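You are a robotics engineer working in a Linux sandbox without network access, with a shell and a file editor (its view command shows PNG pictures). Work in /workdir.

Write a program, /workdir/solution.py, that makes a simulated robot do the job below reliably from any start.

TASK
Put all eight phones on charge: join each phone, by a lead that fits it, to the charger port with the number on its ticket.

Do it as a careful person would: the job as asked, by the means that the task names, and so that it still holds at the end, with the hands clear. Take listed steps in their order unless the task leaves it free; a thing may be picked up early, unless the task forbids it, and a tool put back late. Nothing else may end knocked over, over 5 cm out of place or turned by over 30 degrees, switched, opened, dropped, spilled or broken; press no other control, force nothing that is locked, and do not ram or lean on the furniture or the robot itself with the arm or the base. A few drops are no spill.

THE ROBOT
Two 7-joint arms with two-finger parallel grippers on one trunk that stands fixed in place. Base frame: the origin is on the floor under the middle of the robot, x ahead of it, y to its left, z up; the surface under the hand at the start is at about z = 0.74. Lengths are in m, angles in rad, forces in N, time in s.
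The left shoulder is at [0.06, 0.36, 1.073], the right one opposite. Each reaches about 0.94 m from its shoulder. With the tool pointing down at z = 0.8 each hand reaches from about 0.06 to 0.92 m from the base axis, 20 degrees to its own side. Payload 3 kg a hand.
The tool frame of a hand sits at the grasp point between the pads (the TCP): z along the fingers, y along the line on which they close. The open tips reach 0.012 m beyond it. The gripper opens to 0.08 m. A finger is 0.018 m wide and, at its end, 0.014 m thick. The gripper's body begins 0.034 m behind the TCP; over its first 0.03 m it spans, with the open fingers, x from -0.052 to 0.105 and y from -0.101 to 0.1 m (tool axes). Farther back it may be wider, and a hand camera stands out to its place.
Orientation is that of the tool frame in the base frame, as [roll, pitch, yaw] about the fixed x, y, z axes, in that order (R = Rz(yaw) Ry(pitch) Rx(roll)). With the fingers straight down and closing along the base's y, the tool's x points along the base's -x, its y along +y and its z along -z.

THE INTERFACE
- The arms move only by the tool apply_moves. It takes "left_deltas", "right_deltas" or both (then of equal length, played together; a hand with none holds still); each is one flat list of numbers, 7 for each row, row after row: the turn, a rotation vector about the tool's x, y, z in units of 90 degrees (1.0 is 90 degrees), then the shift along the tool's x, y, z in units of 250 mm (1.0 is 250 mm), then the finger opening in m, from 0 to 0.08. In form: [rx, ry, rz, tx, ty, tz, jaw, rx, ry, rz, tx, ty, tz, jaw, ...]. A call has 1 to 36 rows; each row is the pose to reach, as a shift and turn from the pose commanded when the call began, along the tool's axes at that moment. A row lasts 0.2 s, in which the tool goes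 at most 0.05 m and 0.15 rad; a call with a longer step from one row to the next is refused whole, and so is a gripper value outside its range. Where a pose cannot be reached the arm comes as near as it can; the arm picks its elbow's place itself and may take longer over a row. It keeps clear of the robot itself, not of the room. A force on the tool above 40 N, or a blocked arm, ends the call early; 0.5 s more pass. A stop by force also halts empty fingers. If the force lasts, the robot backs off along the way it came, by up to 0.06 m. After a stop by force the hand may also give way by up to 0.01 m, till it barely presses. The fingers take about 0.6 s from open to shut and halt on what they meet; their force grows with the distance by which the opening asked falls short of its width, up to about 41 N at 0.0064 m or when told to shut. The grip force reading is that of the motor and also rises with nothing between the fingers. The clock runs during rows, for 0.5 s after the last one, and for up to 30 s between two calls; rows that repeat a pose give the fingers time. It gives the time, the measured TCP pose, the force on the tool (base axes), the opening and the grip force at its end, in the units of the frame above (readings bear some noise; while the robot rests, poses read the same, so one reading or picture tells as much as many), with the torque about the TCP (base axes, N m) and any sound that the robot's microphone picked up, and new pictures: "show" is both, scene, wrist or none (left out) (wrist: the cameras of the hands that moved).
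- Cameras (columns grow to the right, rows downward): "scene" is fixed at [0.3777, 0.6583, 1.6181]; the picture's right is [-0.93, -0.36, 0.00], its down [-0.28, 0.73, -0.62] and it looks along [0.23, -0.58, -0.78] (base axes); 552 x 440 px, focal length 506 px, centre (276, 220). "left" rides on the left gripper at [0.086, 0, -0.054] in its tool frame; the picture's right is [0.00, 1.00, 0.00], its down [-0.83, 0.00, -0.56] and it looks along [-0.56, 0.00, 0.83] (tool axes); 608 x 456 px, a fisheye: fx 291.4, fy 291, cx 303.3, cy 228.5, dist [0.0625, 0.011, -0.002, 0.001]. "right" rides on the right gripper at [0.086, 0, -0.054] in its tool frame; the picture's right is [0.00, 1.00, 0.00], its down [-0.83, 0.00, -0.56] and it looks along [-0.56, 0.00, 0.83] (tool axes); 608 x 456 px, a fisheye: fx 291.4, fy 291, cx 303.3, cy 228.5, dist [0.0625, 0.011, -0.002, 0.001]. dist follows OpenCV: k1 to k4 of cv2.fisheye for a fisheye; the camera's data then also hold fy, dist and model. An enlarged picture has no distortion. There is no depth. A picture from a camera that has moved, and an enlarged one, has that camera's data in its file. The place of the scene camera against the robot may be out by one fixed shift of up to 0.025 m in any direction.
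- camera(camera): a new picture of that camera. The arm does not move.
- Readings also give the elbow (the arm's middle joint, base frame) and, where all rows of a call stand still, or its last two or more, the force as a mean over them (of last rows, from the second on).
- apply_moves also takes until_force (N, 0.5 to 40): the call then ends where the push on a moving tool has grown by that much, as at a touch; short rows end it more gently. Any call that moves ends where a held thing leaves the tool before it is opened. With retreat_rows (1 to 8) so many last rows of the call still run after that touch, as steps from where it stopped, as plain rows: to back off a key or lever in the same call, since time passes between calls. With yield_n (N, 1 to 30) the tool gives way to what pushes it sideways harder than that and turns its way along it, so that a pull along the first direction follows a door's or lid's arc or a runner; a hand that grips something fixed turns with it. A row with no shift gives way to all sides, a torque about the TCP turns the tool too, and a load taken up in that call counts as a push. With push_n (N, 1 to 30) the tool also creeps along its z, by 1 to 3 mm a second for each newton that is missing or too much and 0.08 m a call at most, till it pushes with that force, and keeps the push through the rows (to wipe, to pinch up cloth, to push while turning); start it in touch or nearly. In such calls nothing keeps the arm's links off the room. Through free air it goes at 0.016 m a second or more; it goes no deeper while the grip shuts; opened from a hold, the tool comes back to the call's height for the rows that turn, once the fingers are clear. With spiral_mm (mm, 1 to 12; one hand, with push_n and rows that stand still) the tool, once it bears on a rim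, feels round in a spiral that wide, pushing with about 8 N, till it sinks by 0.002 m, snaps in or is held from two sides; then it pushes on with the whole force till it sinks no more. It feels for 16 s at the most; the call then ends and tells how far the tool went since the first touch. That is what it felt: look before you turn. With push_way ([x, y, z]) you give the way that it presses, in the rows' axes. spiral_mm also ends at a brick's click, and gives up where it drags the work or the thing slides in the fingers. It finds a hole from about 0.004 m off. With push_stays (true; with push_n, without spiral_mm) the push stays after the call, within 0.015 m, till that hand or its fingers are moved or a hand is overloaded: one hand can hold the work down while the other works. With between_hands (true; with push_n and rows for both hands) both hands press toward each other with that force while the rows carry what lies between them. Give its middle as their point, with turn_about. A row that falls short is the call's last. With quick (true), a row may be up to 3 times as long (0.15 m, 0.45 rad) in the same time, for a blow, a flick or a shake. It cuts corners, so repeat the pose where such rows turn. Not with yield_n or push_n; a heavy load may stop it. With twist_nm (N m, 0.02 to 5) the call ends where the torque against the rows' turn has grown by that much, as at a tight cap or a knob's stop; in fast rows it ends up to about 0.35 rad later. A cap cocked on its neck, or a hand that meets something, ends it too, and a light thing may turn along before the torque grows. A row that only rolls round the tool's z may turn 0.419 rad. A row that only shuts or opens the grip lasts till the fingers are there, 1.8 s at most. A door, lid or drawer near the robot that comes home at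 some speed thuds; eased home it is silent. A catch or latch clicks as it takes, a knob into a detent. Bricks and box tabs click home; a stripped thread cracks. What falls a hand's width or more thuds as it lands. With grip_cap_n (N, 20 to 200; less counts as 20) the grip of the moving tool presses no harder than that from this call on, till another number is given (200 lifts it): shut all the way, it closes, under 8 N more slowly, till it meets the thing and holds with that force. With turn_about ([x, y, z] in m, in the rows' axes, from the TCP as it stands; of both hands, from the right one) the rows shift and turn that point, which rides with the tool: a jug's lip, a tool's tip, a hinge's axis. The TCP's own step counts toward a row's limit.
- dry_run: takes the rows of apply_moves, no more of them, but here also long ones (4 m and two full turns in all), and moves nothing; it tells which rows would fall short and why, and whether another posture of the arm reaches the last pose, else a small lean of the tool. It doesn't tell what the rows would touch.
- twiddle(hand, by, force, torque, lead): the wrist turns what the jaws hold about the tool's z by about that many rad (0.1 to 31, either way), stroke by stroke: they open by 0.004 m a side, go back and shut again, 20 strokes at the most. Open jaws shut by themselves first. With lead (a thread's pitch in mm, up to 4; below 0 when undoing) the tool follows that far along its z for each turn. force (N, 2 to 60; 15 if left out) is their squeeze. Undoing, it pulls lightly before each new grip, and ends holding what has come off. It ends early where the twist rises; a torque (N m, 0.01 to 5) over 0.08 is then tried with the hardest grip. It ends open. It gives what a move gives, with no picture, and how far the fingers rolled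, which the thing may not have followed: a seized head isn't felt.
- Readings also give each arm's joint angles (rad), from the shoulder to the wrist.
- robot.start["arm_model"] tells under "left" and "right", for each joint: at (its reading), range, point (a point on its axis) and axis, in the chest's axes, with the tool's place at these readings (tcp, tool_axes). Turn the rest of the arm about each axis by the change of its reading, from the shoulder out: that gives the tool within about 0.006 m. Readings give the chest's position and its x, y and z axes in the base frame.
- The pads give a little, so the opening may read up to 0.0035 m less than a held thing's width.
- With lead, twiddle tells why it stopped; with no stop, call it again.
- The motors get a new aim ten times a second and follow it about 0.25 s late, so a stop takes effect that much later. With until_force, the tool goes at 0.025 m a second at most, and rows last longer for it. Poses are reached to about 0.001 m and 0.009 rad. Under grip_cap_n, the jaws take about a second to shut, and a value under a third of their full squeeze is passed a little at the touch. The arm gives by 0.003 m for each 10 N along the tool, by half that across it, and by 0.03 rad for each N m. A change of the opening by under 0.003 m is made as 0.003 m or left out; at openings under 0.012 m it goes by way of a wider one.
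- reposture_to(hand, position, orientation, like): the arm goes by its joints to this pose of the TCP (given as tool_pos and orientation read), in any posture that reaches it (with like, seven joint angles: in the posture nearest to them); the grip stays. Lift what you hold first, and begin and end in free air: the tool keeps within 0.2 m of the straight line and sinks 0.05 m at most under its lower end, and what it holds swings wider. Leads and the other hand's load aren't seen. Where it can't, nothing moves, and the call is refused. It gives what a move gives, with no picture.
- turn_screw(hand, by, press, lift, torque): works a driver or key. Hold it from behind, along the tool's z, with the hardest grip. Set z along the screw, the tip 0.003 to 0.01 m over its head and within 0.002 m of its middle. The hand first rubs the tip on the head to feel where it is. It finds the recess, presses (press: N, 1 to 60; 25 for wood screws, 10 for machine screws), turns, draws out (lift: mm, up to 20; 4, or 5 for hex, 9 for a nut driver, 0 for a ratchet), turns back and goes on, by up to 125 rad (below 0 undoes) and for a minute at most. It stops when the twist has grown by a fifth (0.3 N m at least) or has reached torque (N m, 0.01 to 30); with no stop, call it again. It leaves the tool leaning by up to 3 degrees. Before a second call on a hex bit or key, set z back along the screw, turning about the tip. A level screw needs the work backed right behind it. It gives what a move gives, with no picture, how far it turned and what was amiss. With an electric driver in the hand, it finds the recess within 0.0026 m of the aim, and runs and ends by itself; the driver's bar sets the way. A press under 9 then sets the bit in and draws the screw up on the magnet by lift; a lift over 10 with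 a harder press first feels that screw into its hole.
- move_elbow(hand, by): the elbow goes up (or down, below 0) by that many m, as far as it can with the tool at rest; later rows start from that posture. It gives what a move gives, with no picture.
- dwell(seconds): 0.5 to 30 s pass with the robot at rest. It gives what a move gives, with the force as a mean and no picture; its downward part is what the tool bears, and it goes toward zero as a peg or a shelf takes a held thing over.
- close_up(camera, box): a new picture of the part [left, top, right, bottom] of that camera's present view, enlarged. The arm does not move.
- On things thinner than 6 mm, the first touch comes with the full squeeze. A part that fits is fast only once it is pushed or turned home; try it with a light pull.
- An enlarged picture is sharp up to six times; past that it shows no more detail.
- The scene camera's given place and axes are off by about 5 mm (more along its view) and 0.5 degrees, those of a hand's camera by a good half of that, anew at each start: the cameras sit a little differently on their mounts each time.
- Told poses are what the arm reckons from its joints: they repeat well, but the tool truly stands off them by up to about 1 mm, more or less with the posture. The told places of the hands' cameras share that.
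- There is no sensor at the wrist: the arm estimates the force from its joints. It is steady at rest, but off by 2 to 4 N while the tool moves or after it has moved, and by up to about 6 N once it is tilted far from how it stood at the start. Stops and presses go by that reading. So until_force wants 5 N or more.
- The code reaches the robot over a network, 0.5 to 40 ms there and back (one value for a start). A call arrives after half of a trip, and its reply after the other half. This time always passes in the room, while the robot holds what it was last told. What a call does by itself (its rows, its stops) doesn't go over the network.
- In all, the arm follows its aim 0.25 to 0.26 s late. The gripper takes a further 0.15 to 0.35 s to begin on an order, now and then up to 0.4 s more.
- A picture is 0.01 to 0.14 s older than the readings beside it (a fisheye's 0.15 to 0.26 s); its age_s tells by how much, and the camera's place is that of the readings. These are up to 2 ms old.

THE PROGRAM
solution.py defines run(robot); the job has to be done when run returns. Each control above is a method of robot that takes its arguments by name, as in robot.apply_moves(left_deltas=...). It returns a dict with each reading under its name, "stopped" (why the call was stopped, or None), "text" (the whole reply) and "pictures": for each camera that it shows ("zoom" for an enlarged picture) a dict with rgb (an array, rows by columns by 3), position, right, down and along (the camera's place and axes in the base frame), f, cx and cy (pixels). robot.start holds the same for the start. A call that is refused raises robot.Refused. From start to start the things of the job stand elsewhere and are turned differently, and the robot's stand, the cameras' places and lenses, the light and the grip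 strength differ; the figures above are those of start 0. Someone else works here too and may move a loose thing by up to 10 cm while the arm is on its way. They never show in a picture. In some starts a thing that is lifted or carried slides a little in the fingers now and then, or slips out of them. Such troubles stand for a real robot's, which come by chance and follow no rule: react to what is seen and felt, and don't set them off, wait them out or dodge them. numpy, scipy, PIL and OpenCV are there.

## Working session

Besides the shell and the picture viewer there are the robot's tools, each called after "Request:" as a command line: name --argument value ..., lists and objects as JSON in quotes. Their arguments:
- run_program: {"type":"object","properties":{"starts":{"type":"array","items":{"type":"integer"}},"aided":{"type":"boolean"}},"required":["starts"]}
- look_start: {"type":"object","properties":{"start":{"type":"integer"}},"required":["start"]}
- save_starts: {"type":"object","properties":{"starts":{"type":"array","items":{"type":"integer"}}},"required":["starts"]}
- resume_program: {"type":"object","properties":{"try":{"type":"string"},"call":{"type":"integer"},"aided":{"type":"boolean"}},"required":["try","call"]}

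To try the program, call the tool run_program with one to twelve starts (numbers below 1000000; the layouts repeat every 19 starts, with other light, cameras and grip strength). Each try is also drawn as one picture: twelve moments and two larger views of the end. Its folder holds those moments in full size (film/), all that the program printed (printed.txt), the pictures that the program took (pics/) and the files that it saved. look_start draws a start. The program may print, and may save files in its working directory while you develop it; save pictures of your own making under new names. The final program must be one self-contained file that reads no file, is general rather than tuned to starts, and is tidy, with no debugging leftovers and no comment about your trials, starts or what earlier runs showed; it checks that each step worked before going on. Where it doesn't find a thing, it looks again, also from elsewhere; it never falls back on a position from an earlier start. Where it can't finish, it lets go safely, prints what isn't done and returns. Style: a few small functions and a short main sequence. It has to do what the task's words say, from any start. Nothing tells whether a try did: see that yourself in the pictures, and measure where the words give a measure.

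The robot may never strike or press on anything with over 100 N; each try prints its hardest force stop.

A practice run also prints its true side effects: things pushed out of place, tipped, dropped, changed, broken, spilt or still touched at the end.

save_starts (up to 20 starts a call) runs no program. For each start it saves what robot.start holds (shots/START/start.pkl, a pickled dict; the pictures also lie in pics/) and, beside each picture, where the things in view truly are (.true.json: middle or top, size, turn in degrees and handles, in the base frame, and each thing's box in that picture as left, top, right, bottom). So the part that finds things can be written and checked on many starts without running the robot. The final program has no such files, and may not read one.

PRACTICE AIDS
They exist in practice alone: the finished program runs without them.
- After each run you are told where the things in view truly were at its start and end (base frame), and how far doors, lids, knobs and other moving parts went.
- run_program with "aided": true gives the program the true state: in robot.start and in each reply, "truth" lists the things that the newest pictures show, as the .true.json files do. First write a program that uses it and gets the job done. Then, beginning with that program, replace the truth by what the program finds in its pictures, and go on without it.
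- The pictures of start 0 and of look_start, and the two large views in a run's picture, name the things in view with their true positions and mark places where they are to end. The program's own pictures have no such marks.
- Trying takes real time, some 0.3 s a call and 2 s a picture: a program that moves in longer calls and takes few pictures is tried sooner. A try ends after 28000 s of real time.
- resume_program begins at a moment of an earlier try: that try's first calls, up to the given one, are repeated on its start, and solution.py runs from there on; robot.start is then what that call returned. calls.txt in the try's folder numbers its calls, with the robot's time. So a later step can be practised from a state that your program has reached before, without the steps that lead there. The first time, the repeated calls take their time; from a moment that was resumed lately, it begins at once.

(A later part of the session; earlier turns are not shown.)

View /workdir/view/t.png

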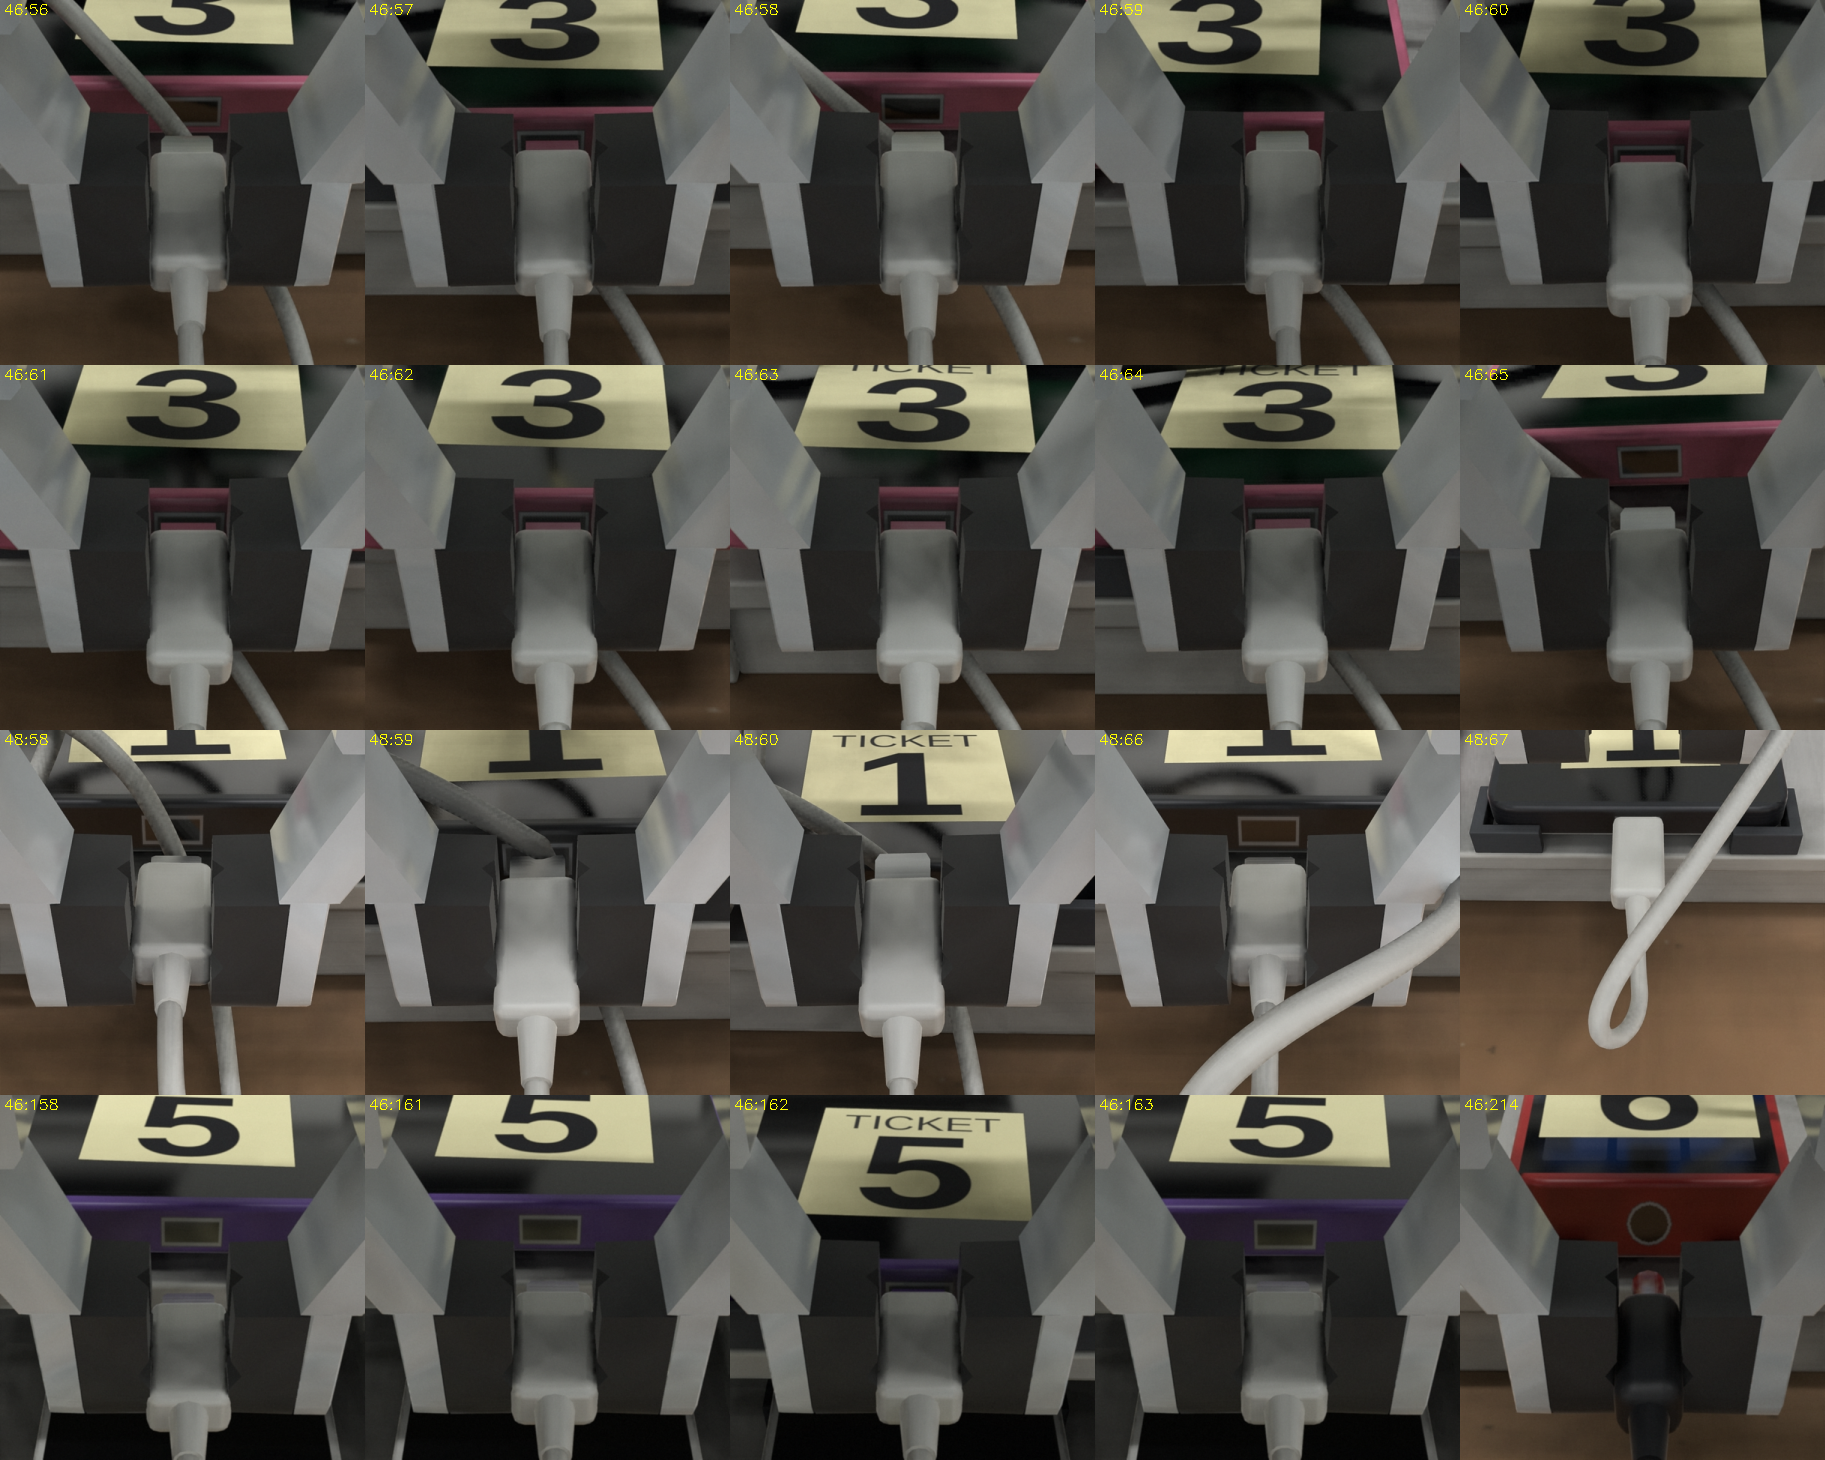

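```bash
cd /workdir; sh mk.sh; wc -l src/[a-h]_*.py; cat src/a_core.py src/f_hands.py
```

```text
  222 src/a_core.py
  185 src/b_rack.py
   35 src/b_ticket.py
  207 src/c_plugs.py
  168 src/d_leads.py
  138 src/e_plan.py
  360 src/f_hands.py
  192 src/g_check.py
  163 src/g_job.py
 1670 total
"""Put eight phones on charge: join each one to the charger port that its ticket names."""
from collections import namedtuple
from contextlib import suppress
from itertools import combinations, product

import numpy as np
import cv2
from scipy import ndimage
from scipy.optimize import least_squares, linear_sum_assignment, minimize
from scipy.spatial import cKDTree
from scipy.spatial.transform import Rotation

UP = np.array([0.0, 0.0, 1.0])
TABLE_Z = 0.74
FINGER_TIP = 0.012      # how far the fingers reach beyond the TCP
NEAR, FAR = 0.3, 0.79   # how near to and far from its shoulder an upright hand can work


class Failed(Exception):
    """A step did not work."""


# ---------------------------------------------------------------- geometry

def turn(yaw=0.0, pitch=0.0, roll=0.0):
    """Axes of a thing that heads along yaw, with its nose raised by pitch."""
    return Rotation.from_euler('xyz', [roll, -pitch, yaw]).as_matrix()


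def tool_axes(yaw=0.0, pitch=0.0, roll=0.0):
    """Fingers down, camera looking along yaw; pitch leans the finger tips that way."""
    return turn(yaw, pitch, roll) @ np.diag([-1.0, 1.0, -1.0])


def wrap(angle):
    return (angle + np.pi) % (2 * np.pi) - np.pi


def flat(points):
    """Places on the table as complex numbers."""
    return np.asarray(points)[..., :2] @ [1, 1j]


def spot(place, z=0.0):
    return np.stack([place.real, place.imag, z + 0 * place.real], axis=-1)


def ramp(value, low, high):
    return np.clip((value - low) / (high - low), 0, 1)


def plane(origin, down, across, rows, cols):
    """A grid of points in space: origin + rows * down + cols * across."""
    return (np.asarray(origin) + np.multiply.outer(rows, down)[:, None]
            + np.multiply.outer(cols, across)[None])


def span(half, step):
    n = round(half / step)
    return np.arange(-n, n + 1) * step


def peak(score):
    """Row and column of the highest score, to a fraction of a cell."""
    index = np.unravel_index(np.argmax(score), score.shape)
    place = np.array(index, float)
    for axis, i in enumerate(index):
        if 0 < i < score.shape[axis] - 1:
            a, b, c = np.moveaxis(score, axis, -1)[index[:axis] + index[axis + 1:]][i - 1:i + 2]
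            place[axis] += 0.5 * (a - c) / min(a - 2 * b + c, -1e-9)
    return place


# ---------------------------------------------------------------- cameras and arms

class View:
    """An enlarged (pinhole) picture of a hand's camera, with the mount's error taken out."""

    def __init__(self, picture, arm):
        self.rgb = np.ascontiguousarray(picture['rgb'])
        self.f = float(picture['f'])
        self.centre = np.array([picture['cx'], picture['cy']]) - 0.5
        self.told_pos, self.told_axes = arm.camera_pose(picture)
        self.correct(arm.mount_error)

    def correct(self, mount_error):
        self.pos = self.told_pos + self.told_axes @ mount_error[:3]
        self.axes = self.told_axes @ Rotation.from_rotvec(mount_error[3:]).as_matrix()

    def project(self, points):
        local = (points - self.pos) @ self.axes
        return local[..., :2] / np.maximum(local[..., 2:], 1e-6) * self.f + self.centre

    def inset(self, points):
        """How many pixels inside the picture's border points show."""
        pixels = self.project(points)
        return np.minimum(pixels, np.array(self.rgb.shape[1::-1]) - 1 - pixels).min(axis=-1)

    def sees(self, points, margin=0):
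        return self.inset(points) >= margin

    def sample(self, grid):
        """The colours seen at a grid of points in space."""
        pixels = self.project(grid).astype(np.float32)
        return cv2.remap(self.rgb, pixels[..., 0], pixels[..., 1], cv2.INTER_LINEAR,
                         borderMode=cv2.BORDER_REPLICATE).astype(np.float32)


class Arm:
    """One arm with its gripper and camera. Poses are in the frame set by use_frame, at first the base frame."""

    def __init__(self, robot, name, sounds):
        self.robot, self.name, self.side = robot, name, 1 if name == 'left' else -1
        self.reply, self.lens = robot.start, robot.start['pictures'][name]
        self.jaw, self.sounds, self.posture = 0.08, sounds, list(robot.start[name + '_joint angles'])
        self.use_frame(np.zeros(3), np.eye(3))
        pos, axes = self.camera_pose(self.lens)
        self.mount_pos, self.mount_axes = self.axes.T @ (pos - self.pos), self.axes.T @ axes
        self.mount_error = np.zeros(6)

    def use_frame(self, origin, axes):
        self.origin, self.frame = origin, axes
        self.shoulder = flat(([0.06, self.side * 0.36, 0] - origin) @ axes)
        self.read(self.reply)

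    def camera_pose(self, picture):
        axes = Rotation.from_matrix(np.array([picture['right'], picture['down'], picture['along']], float).T)
        return (picture['position'] - self.origin) @ self.frame, self.frame.T @ axes.as_matrix()

    def read(self, reply):
        self.reply = reply
        self.pos = (reply[self.name + '_tool_pos'] - self.origin) @ self.frame
        self.axes = self.frame.T @ Rotation.from_euler('xyz', reply[self.name + '_orientation']).as_matrix()
        self.force, self.width = reply[self.name + '_force'] @ self.frame, reply[self.name + '_width']
        return reply

    def reachable(self, pos):
        """The nearest place to pos that is not too close to the shoulder."""
        out, least = flat(pos) - self.shoulder, NEAR - 0.02 + 0.025 * ramp(pos[2] + self.origin[2] - TABLE_Z, 0.03, 0.12)
        return spot(self.shoulder + out * max(least / abs(out), 1), pos[2])

    def play(self, rows, **options):
        """Run rows of (turn, shift), given in the frame's axes from the present pose."""
        deltas = [[*(spin @ self.axes / (np.pi / 2)), *(shift @ self.axes / 0.25), self.jaw] for spin, shift in rows]
        return self.read(self.listen(self.robot.apply_moves(**{self.name + '_deltas': np.ravel(deltas).tolist()}, **options)))

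    def spin_to(self, axes):
        return np.zeros(3) if axes is None else Rotation.from_matrix(axes @ self.axes.T).as_rotvec()

    def straight(self, pos, axes, step, rest=0, **options):
        """Go straight to a pose, at most step m a row, then stand still for rest rows; gives whether nothing stopped it."""
        for _ in range(4):
            spin = self.spin_to(axes)
            count = int(max(np.linalg.norm(pos - self.pos) / step, np.linalg.norm(spin) / 0.13)) + 1
            shares = (np.minimum(np.arange(1, count + rest + 1), count) / count)[:36]
            rows = [(spin * s, self.reachable(self.pos + s * (pos - self.pos)) - self.pos) for s in shares]
            if self.play(rows, **options)['stopped'] or shares[-1] == 1:
                break
        return not self.reply['stopped']

    def move(self, pos, axes=None, step=0.035, **options):
        """Go to a pose, by way of the wrist's middle if the short way round would overturn it."""
        middle = -0.4 * self.side
        direct = abs(wrap(np.angle(flat(-self.axes[:, 0])) - middle) + self.spin_to(axes)[2]) <= np.pi
        return (direct or self.straight((self.pos + pos) / 2, tool_axes(middle), step)) and self.straight(pos, axes, step, **options)

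    def go(self, pos, axes=None, **options):
        """Move through free air, and fail unless the hand gets there."""
        pos = self.reachable(pos)
        arrived = self.move(pos, axes, **options) and np.linalg.norm(self.pos - pos) < 0.01
        if not arrived or np.linalg.norm(self.spin_to(axes)) > 0.1:
            raise Failed(f'the {self.name} hand did not get to {np.round(pos, 3)}: {self.reply["stopped"] or "out of reach"}')

    def rise(self, height):
        if self.pos[2] < height - 0.005:
            self.move(spot(flat(self.pos), height))

    def unwind(self):
        """Bring the elbow back upright where it has swung aside, and open it where it is folded shut."""
        joints, out = self.name + '_joint angles', flat(self.pos) - self.shoulder
        if self.reply[joints][3] > 3:
            self.move(self.pos + spot(0.04 * out / abs(out)))
        if abs(self.reply[joints][2]) > 0.7:
            with suppress(self.robot.Refused):
                self.read(self.robot.reposture_to(hand=self.name, position=list(self.reply[self.name + '_tool_pos']),
                                                  orientation=list(self.reply[self.name + '_orientation']), like=self.posture))

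    def listen(self, reply):
        self.sounds += [line for line in reply['text'].splitlines() if line.startswith('heard')]
        return reply

    def heard(self, sound):
        """Whether this sound has come since it was last asked for."""
        count, self.sounds[:] = len(self.sounds), [line for line in self.sounds if sound not in line]
        return len(self.sounds) < count

    def grip(self, opening):
        self.jaw = float(opening)
        self.move(self.pos, rest=3)

    def holds(self, width):
        """Whether the fingers are shut on a thing about this wide."""
        return self.jaw == 0 and -0.0022 < self.width - width < 0.0004

    def pixels(self, points):
        """Where points lie in the hand camera's present fisheye view."""
        local = (points - self.pos - self.axes @ self.mount_pos) @ (self.axes @ self.mount_axes)
        radius = np.maximum(np.hypot(local[:, 0], local[:, 1]), 1e-9)
        angle = np.arctan2(radius, local[:, 2])
        bent = angle * np.polyval([*self.lens['dist'][::-1], 1.0], angle ** 2)
        return local[:, :2] * (bent / radius)[:, None] * self.lens['f'] + [self.lens['cx'], self.lens['cy']]

    def look(self, points, margin=0.0):
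        """An enlarged picture that takes in these points, with a margin in m round them."""
        corners = margin * np.vstack([np.eye(3), -np.eye(3)])
        pixels = self.pixels((np.reshape(points, (-1, 1, 3)) + corners).reshape(-1, 3))
        size = np.array(self.lens['rgb'].shape[1::-1])
        low = np.clip(pixels.min(0), 0, size - 40)
        high = np.clip(pixels.max(0), low + 40, size)
        reply = self.listen(self.robot.close_up(camera=self.name, box=[*low.tolist(), *high.tolist()]))
        return View(reply['pictures']['zoom'], self)


# ---------------------------------------------------------------- picking up and laying down

GAP = 0.0025    # between an open finger and the plug
HANGING = 0.5   # the height of the hand at which a lead hangs clear of the table
STIFFNESS = 2600    # of the arm in a level push, in N/m

# How a plug is held: its middle in the tool frame, the hand's lean at which it lies level, its roll,
# and whether it was set square in the fingers rather than picked off the table.
Hold = namedtuple('Hold', 'kind middle lean roll square')


def take_post(arm):
    """Bring the camera high over this arm's side of the table."""
    arm.jaw = 0.08
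    arm.rise(0.18)
    arm.jaw, post = 0.03, (np.array([0.11, arm.side * 0.335, 0.39]), tool_axes(0, -0.35))
    arm.move(*post, rest=2)
    arm.unwind()
    arm.go(*post)


def look_down(arm):
    """A map of this arm's side of the table, seen from its post."""
    xs, ys = (-0.21, 0.045, 0.3), np.sort(arm.side * np.array([-0.03, 0.27, 0.57]))
    views = [arm.look(plane([0, 0, 0], [1, 0, 0], [0, 1, 0], xs[i:i + 2], ys[j:j + 2]), 0.004) for i in (0, 1) for j in (0, 1)]
    arm.views = views  # dev
    return Map(views, [xs[0], ys[0]], [xs[2], ys[2]])


def hover(arm, place, axes):
    """Bring the hand over a place on the table."""
    if arm.pos[2] > 0.17:
        arm.go(spot(place, 0.16), axes)
    arm.go(spot(place, 0.06), axes, rest=2)


def touch_down(arm, pos, axes):
    """Lower the hand to a place on the table, slowly and by feel at the end."""
    arm.go(pos + 0.016 * UP, axes, step=0.02)
    arm.move(pos, axes, until_force=7, rest=1)


def let_go(arm, by=0.012):
    """Open the fingers by so much and draw the hand straight up."""
    arm.grip(min(arm.width + by, 0.08))
    arm.move(arm.pos + 0.045 * UP, step=0.02)


def inspect(arm, plug, yaw):
    """Look at a plug from close by, aslant and then from behind; gives how exactly it lies."""
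    place, views = flat(plug.pos), []
    asides = place + 1j * np.exp(1j * yaw) * arm.side * np.array([0.08, -0.08, 0.05, -0.05, 0.025, -0.025, 0])
    for where in (asides[np.argmax(hand_fits(arm, asides, yaw, 0.06))], place):
        hover(arm, where, tool_axes(yaw))
        views.append(arm.look(plug.pos, 0.04))
    seen = measure(views, plug)
    note('pair', *views, plug, seen); print('close', seen.kind.name, seen.kind.shade, 'at', seen.pos, 'd', (1e3 * (seen.pos - plug.pos)).round(1), 'hd %.2f yaw %.2f roll %.2f pitch %.2f low %.1f score %.2f' % (seen.heading, yaw, seen.roll, seen.pitch, seen.low * 1e3, seen.score), seen.fits)  # dev
    if seen.score < (0.45 if plug.kind.shade == WHITE else 0.2) or abs(flat(seen.pos) - place) > 0.012:
        raise Failed('the plug is no longer where it was seen')
    return seen


def take_plug(arm, plug, yaw, lean):
    """Grip a plug, if possible so that it lies level when the hand leans by this much, and raise it."""
    about = np.pi * (abs(wrap(yaw - plug.heading)) > np.pi / 2)
    pitch = 0 if about else np.clip(lean + plug.pitch, -0.35 * ramp(plug.pos[0], 0.2, 0.12), lean + 0.05)
    skew, width = abs(wrap(yaw + about - plug.heading)), plug.kind.width * np.cos(plug.roll) + plug.kind.height * abs(np.sin(plug.roll))
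    opening = arm.jaw = width / np.cos(skew) + 0.018 * np.tan(skew) + 2 * GAP
    axes, middle = tool_axes(yaw, pitch), plug.pos + GRIP_AT * plug.axes[:, 0]
    roll = plug.roll * (plug.kind.name != 'round')
    depth = min(plug.kind.height / 2 + 0.0015 * abs(np.sin(roll)), middle[2] - 0.0006 - 0.009 * abs(np.sin(pitch)))
    pos = middle + (depth - FINGER_TIP) * axes[:, 2]
    touch_down(arm, pos, axes)
    print('down', (1e3 * (arm.pos - pos)).round(1), arm.reply['stopped'] is not None, 'depth %.1f' % (1e3 * depth))  # dev
    if arm.pos[2] > pos[2] + depth + 0.0008:
        raise Failed('a finger came down on something')
    arm.grip(0)
    print('width %.1f of %.1f' % (1e3 * arm.width, 1e3 * width))  # dev
    if arm.width > width + 0.0003:      # a cable has got in between: grip above it
        arm.grip(opening)
        arm.move(pos + depth * UP, axes, rest=1)
        arm.grip(0)
        print('again %.1f' % (1e3 * arm.width))  # dev
    if abs(roll) > 0.6 and arm.holds(plug.kind.height):     # the squeeze has set it on edge
        roll = np.sign(roll) * np.pi / 2
    elif abs(roll) < 0.6 and arm.holds(plug.kind.width - 0.0012):   # or flat
        roll = 0.0
    elif not (width - 0.003 < arm.width < width + 0.0003 or holds_square(arm, plug.kind)):
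        raise Failed('the fingers did not close on the plug alone')
    hold = Hold(plug.kind, (plug.pos - arm.pos) @ tool_axes(plug.heading, pitch) * [1, 0, 1], pitch - plug.pitch, roll, False)
    arm.go(arm.pos + 0.02 * UP - 0.003 * plug.axes[:, 0], step=0.01)
    return hold


def take_cable(arm, table, grip):
    """Pinch a cable that lies on the table."""
    table.tried.append(grip.place)
    arm.jaw = grip.opening
    hover(arm, grip.place, tool_axes(grip.yaw))
    touch_down(arm, spot(grip.place, FINGER_TIP + 0.0002), tool_axes(grip.yaw))
    arm.grip(0)
    print('cable', round(arm.pos[2], 4), arm.width)  # dev
    if not 0.0006 < arm.width < 0.003:
        raise Failed('the fingers did not close on the cable alone')


def drag(arm, table, pull):
    """Pull a lead along the table by its cable."""
    note('drag', pull.grip.place, pull.grip.yaw, pull.goal, pull.yaw); print('drag', np.round([pull.cost, pull.grip.place, pull.grip.yaw, pull.goal, pull.yaw], 3))  # dev
    take_cable(arm, table, pull.grip)
    arm.move(spot(pull.grip.place, 0.025), step=0.012)
    arm.move(spot(pull.goal, 0.025), tool_axes(pull.yaw), step=0.005, until_force=8)
    print('dragged', arm.reply['stopped'] is not None, round(abs(flat(arm.pos) - pull.goal), 3))  # dev
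    arm.move(spot(flat(arm.pos), 0.016), until_force=7, rest=1)
    let_go(arm)


def lift_off(arm):
    """Raise the held plug from the table, on this side of the rack."""
    arm.go(arm.pos + [-0.012, -arm.side * 0.005, 0.035], step=0.02)
    y = abs(arm.pos[1])
    arm.go(np.array([min(arm.pos[0], 0.12), arm.side * min(y, max(y - 0.05, 0.32)), 0.14]), step=0.03)


def hang_out(arm, place, yaw, burden):
    """Lift the held lead till it hangs over a place; if others lay on it, shake them off over the middle of the table."""
    arm.go(np.array([min(arm.pos[0], 0.15), np.clip(arm.pos[1], -0.38, 0.38), 0.2]), step=0.02)
    if burden > 0.3:
        arm.go(spot(0.12 + 0.33j * arm.side, HANGING), tool_axes(yaw), step=0.02)
        note('hang', arm.look([spot(place), spot(place, 0.25)], 0.15), place); print('shake')  # dev
        arm.play([(np.zeros(3), row % 2 * 0.05 * UP) for row in range(1, 9)], quick=True)
    arm.go(spot(place, HANGING), tool_axes(yaw), step=0.02, rest=3)
    print('hang', np.round(place, 3)); note('hang', arm.look([spot(place), spot(place, 0.25)], 0.15), place)  # dev


def put_down(arm, place, yaw, lean=0.0):
    """Lay what the hand holds on the table."""
    print('put', np.round(place, 3), round(yaw, 2), round(lean, 2))  # dev
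    axes = tool_axes(yaw, np.clip(lean, 0, 0.14))
    arm.rise(0.06)
    arm.go(spot(place, np.clip(arm.pos[2], 0.06, 0.14)), axes, step=0.025)
    touch_down(arm, spot(place, 0.0145), axes)
    let_go(arm)


def leave_rack(arm):
    """Lift what the hand holds clear of the rack and the charger."""
    arm.go(np.array([min(arm.pos[0], 0.17), arm.pos[1], max(arm.pos[2], 0.13)]), step=0.02)


def give_up(arm):
    """After a step that failed: lay down whatever the hand carries, and raise the hand."""
    if arm.jaw == 0 and arm.width > 0.0006 and arm.pos[2] > 0.025:
        with suppress(Failed):
            leave_rack(arm)
            return put_down(arm, 0.08 + 0.36j * arm.side, 0.5 * arm.side)
    let_go(arm, 0.012 if abs(arm.pos[1]) > 0.19 else 0.004)


# ---------------------------------------------------------------- plugging in

# The tries at a port: how far the plug's nose is raised, how far it is trusted that the plug shows low or high
# in the fingers, and which way the port is swept first.
TRIES = [(0.0, (0, 0.5), 0), (-0.04, (1, 1), 1), (0.06, (0, 0), -1)]


class Shifted(Failed):
    """The plug has slid or tilted in the fingers."""


def lean_for(arm, port):
    """How far the hand has to lean forward to reach a port."""
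    return 0.14 * (abs(flat(port) - arm.shoulder) > FAR)


def fit_for(hold, least):
    """Whether a plug held like this can be pushed into a port at which the hand has to lean by least."""
    return abs(hold.roll) < 0.08 and least - (0.06 if hold.kind.name == 'A' else 0.25) < hold.lean < 0.35


def holds_square(arm, kind):
    """Whether the fingers are shut on the sides of such a plug; a round one may be turned any way."""
    return arm.holds(kind.width) or (kind.name == 'round' and arm.holds(kind.width + 0.0026))


def facing(arm, hold, gap=0.0):
    """The pose in which the other hand, pointing at the held plug's tip, has its fingers round the body's front."""
    axes = arm.axes @ tool_axes(0, hold.lean).T @ turn(roll=hold.roll)
    return (arm.pos + arm.axes @ hold.middle + (FINGER_TIP + 0.004 + gap) * axes[:, 0],
            axes @ [[0, 0, -1], [-arm.side, 0, 0], [0, arm.side, 0]])


def regrip(arm, helper, hold, lean):
    """Have the other hand take the held plug and turn it square to the fingers, which then grip it anew."""
    kind = hold.kind
    hold = hold._replace(roll=hold.roll + np.pi * arm.side * (kind.name == 'C' and arm.side * hold.roll < -0.9))
    square = Hold(kind, np.array([GRIP_AT, 0, FINGER_TIP - kind.height / 2 - 0.0005]), lean, 0.0, True)
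    if arm.pos[2] < 0.3:
        arm.go(np.array([0.04, arm.side * min(abs(arm.pos[1]), 0.25), 0.2]), tool_axes())
    arm.go(np.array([0.04, arm.side * 0.08, 0.26]), tool_axes(-arm.side * np.pi / 2, 0.7 + hold.lean), rest=2)
    try:
        helper.jaw = kind.height + 0.024
        helper.go(*facing(arm, hold, 0.1))
        helper.go(*facing(arm, hold, 0.025), step=0.02, rest=1)
        helper.move(*facing(arm, hold), until_force=7, rest=1)
        print('helper', (1e3 * (helper.pos - facing(arm, hold)[0])).round(1), helper.reply['stopped'] is not None, 'roll %.2f' % hold.roll)  # dev
        helper.grip(0)
        print('helper width %.1f' % (1e3 * helper.width)); note('g', arm.look(arm.pos + arm.axes @ [-0.006, 0, 0.008], 0.026))  # dev
        if not kind.height - 0.0022 < helper.width < kind.height + 0.003:
            raise Failed('the other hand did not get hold of the plug')
        arm.grip(kind.width + 0.009)
        helper.move(*facing(arm, square), rest=2)
        print('turned', (1e3 * (helper.pos - facing(arm, square)[0])).round(1), 'width %.1f' % (1e3 * helper.width))  # dev
        arm.grip(0)
    finally:
        helper.grip(kind.height + 0.009)
        helper.move(helper.pos - 0.08 * helper.axes[:, 2], step=0.02)
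        park(helper)
    print('regripped %.1f' % (1e3 * arm.width)); note('g', arm.look(arm.pos + arm.axes @ [-0.006, 0, 0.008], 0.026))  # dev
    arm.go(np.array([0.06, arm.side * 0.2, 0.2]), tool_axes(0, lean))
    if not holds_square(arm, kind):
        raise Failed('the plug did not sit square in the fingers')
    return square


def approach(arm, at_mouth, axes):
    """Bring the held plug before a port; gives whether nothing was in the way."""
    if np.linalg.norm(arm.pos - at_mouth) > 0.02:
        arm.go(spot(flat(at_mouth) - 0.021, max(at_mouth[2] + 0.025, 0.12)), axes, step=0.025)
        arm.go(at_mouth + [-0.013, 0, 0.02], axes, step=0.03)
    arm.move(at_mouth - [0.009, 0, 0], axes, until_force=10, rest=2)
    if arm.width < 0.004:
        raise Failed('the plug slipped out of the fingers')
    return np.linalg.norm(arm.pos - at_mouth + [0.009, 0, 0]) < 0.003


def sight(arm, hold, port):
    """Look along the held plug at a port.

    Gives by how much more than reckoned the port lies to the plug's left and the plug is raised, and whether the port shows."""
    middle = arm.pos + arm.axes @ hold.middle
    plug, view = Plug(hold.kind, *middle[:2], 0, z=middle[2]), arm.look(arm.pos + arm.axes @ [-0.006, 0, 0.008], 0.026)
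    seen, score = find_port(view, port, hold.kind.name)
    shows = score > PLAIN / 2
    aside = (seen - port)[1] * shows - aside_in_grip(view, plug)
    lift = lift_in_grip(view, plug) - 0.3 * max(arm.width - hold.kind.width, 0)
    note('port', view, hold.kind, arm.pos, arm.axes, hold.middle, None); print('port', 'lift %.1f' % (1e3 * lift), 'aside %.1f' % (1e3 * aside), 'score %.2f' % score, arm.width)  # dev
    return aside, lift, shows


def sweep(arm, at_mouth, axes, way):
    """Wipe the held plug's tip across a phone's port, to push aside a cable that may hang there."""
    arm.go(at_mouth + [-0.008, 0.013 * way, 0.0025], axes, step=0.01)
    arm.move(arm.pos + [0.014, 0, 0], axes, until_force=6, step=0.001)
    print('touch', (1e3 * (arm.pos - at_mouth)).round(1))  # dev
    arm.move(arm.pos - [0.001, 0, 0], axes)
    arm.move(arm.pos - [0, 0.026 * way, 0], axes, until_force=10)
    print('swept', (1e3 * (arm.pos - at_mouth)).round(1)); note('g', arm.look(arm.pos + arm.axes @ [-0.006, 0, 0.008], 0.026))  # dev


def push_home(arm, kind, at_mouth, axes):
    """Push the held plug into the port before it, gently till it has found its way; gives whether it snapped in."""
    arm.go(at_mouth - [0.003, 0, 0], axes, step=0.003)
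    arm.heard('snap')
    goal = at_mouth + [kind.tip + 0.009, 0, 0]
    for force in (9, 24, 33):
        arm.move(goal, axes, until_force=force, step=0.001)
        print('push', force, arm.reply['stopped'] is not None, (1e3 * (arm.pos - at_mouth)).round(1), arm.sounds)  # dev
        if arm.heard('snap'):
            return True
        if force > 9 and not 0.002 < arm.pos[0] - at_mouth[0] < kind.tip + 0.004:
            break
        goal[1:] = arm.pos[1:] - [0, 0.0005 * (kind.name == 'round')]
    note('stuck', arm.look(arm.pos + arm.axes @ [-0.006, 0, 0.008], 0.026))  # dev
    return False


def release(arm, by):
    """Take back what the arm has given under a push, and open the fingers by so much."""
    arm.move(arm.pos + [min(arm.force[0], 0) / STIFFNESS, 0, 0], rest=1)
    let_go(arm, by)


def try_port(arm, hold, port, tilt, trust, way):
    """One try at a port, with the plug's nose raised by tilt and after a sweep this way; gives whether it snapped in."""
    axes = tool_axes(0, hold.lean + tilt - 0.03 * (hold.kind.name == 'round'))
    at_mouth = port - axes @ hold.middle - axes @ tool_axes(0, hold.lean)[0] * (BODY + hold.kind.tip)
    if not approach(arm, at_mouth, axes):
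        print('not there', (1e3 * (arm.pos - at_mouth)).round(1))  # dev
        leave_rack(arm)
        return False
    aside, lift, _ = sight(arm, hold, port)
    if abs(lift) > 0.003 and (way or not hold.square):
        raise Shifted
    # A round plug is kept a little low, as it can else lift its light phone over the cradle's brackets.
    at_mouth += [0, aside, np.clip(-lift * trust[int(lift > 0)], -0.0025, 0.0025) - 0.0008 * (hold.kind.name == 'round')]
    if way and hold.kind.name != 'A':
        sweep(arm, at_mouth, axes, way * arm.side)
    if push_home(arm, hold.kind, at_mouth, axes):
        return True
    too_far = hold.kind.name != 'A' and arm.pos[0] - at_mouth[0] > hold.kind.tip + 0.004
    arm.move(at_mouth - [0.012, 0, 0], axes, step=0.003, rest=1)
    if too_far and not sight(arm, hold, port)[2]:
        raise Failed('the phone has given way')
    return False


def plug_in(arm, helper, hold, phone, end):
    """Plug the held plug into its port and let it go; if it won't go in, try other ways and then a new grip."""
    port = phone.ports[end]
    for grips in range(3):
        if grips or not fit_for(hold, lean_for(arm, port)):
            hold = regrip(arm, helper, hold, lean_for(arm, port))
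        with suppress(Shifted):
            if any(try_port(arm, hold, port, *way) for way in TRIES):
                release(arm, 0.004)
                phone.seated[end] = True
                note('done', arm.look(port - [0.02, 0, 0], 0.04)); print('== in', phone.number, end, round(arm.reply['time']))  # dev
                return
        leave_rack(arm)
    raise Failed(f'the {hold.kind.name} plug for ticket {phone.number} did not snap in')


def grip_seated(arm, phone, end):
    """Grip the plug that sits in a port; gives how it is held. If the fingers find none there, it is struck off."""
    kind, port, frame = phone.kinds[end], phone.ports[end], phone.axes if end else np.eye(3)
    hold = Hold(kind, np.array([GRIP_AT, 0, FINGER_TIP - kind.height / 2]), lean_for(arm, port), 0.0, True)
    axes = frame @ tool_axes(0, hold.lean)
    pos = port - axes @ hold.middle - BODY * frame[:, 0]
    arm.rise(0.18)
    arm.go(spot(flat(pos) - 0.012, 0.2), axes)
    for room, aside in ((0.01, 0), (0.003, 0), (0.003, 0.001), (0.003, -0.001)):     # neighbours may leave little room
        arm.jaw = kind.width + room
        arm.go(pos + [0, aside, 0.016], axes, step=0.03, rest=2)
        arm.move(pos + [0, aside, 0], axes, until_force=10, rest=1)
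        print('at plug', (1e3 * (arm.pos - pos)).round(1))  # dev
        if arm.pos[2] < pos[2] + 0.002:
            break
    else:
        raise Failed('the fingers found no room beside a plug')
    hold = hold._replace(middle=hold.middle + (pos - arm.pos) @ axes * [1, 0, 1])
    arm.grip(0)
    print('at plug', arm.width); note('g', arm.look(arm.pos + arm.axes @ [-0.006, 0, 0.008], 0.04))  # dev
    if arm.width < kind.width - 0.004:
        phone.seated[end] = False
        let_go(arm)
        raise Failed(f'the {kind.name} plug for ticket {phone.number} has come out')
    return hold


def unplug(arm, phone, end):
    """Grip the plug that sits in a port and draw it out; gives how it is held."""
    hold = grip_seated(arm, phone, end)
    if not holds_square(arm, hold.kind) or not arm.move(arm.pos - 0.02 * (phone.axes if end else np.eye(3))[:, 0], step=0.002, rest=1):
        let_go(arm, 0.004)
        raise Failed('the plug did not come out of its port')
    phone.seated[end] = False
    leave_rack(arm)
    return hold
```

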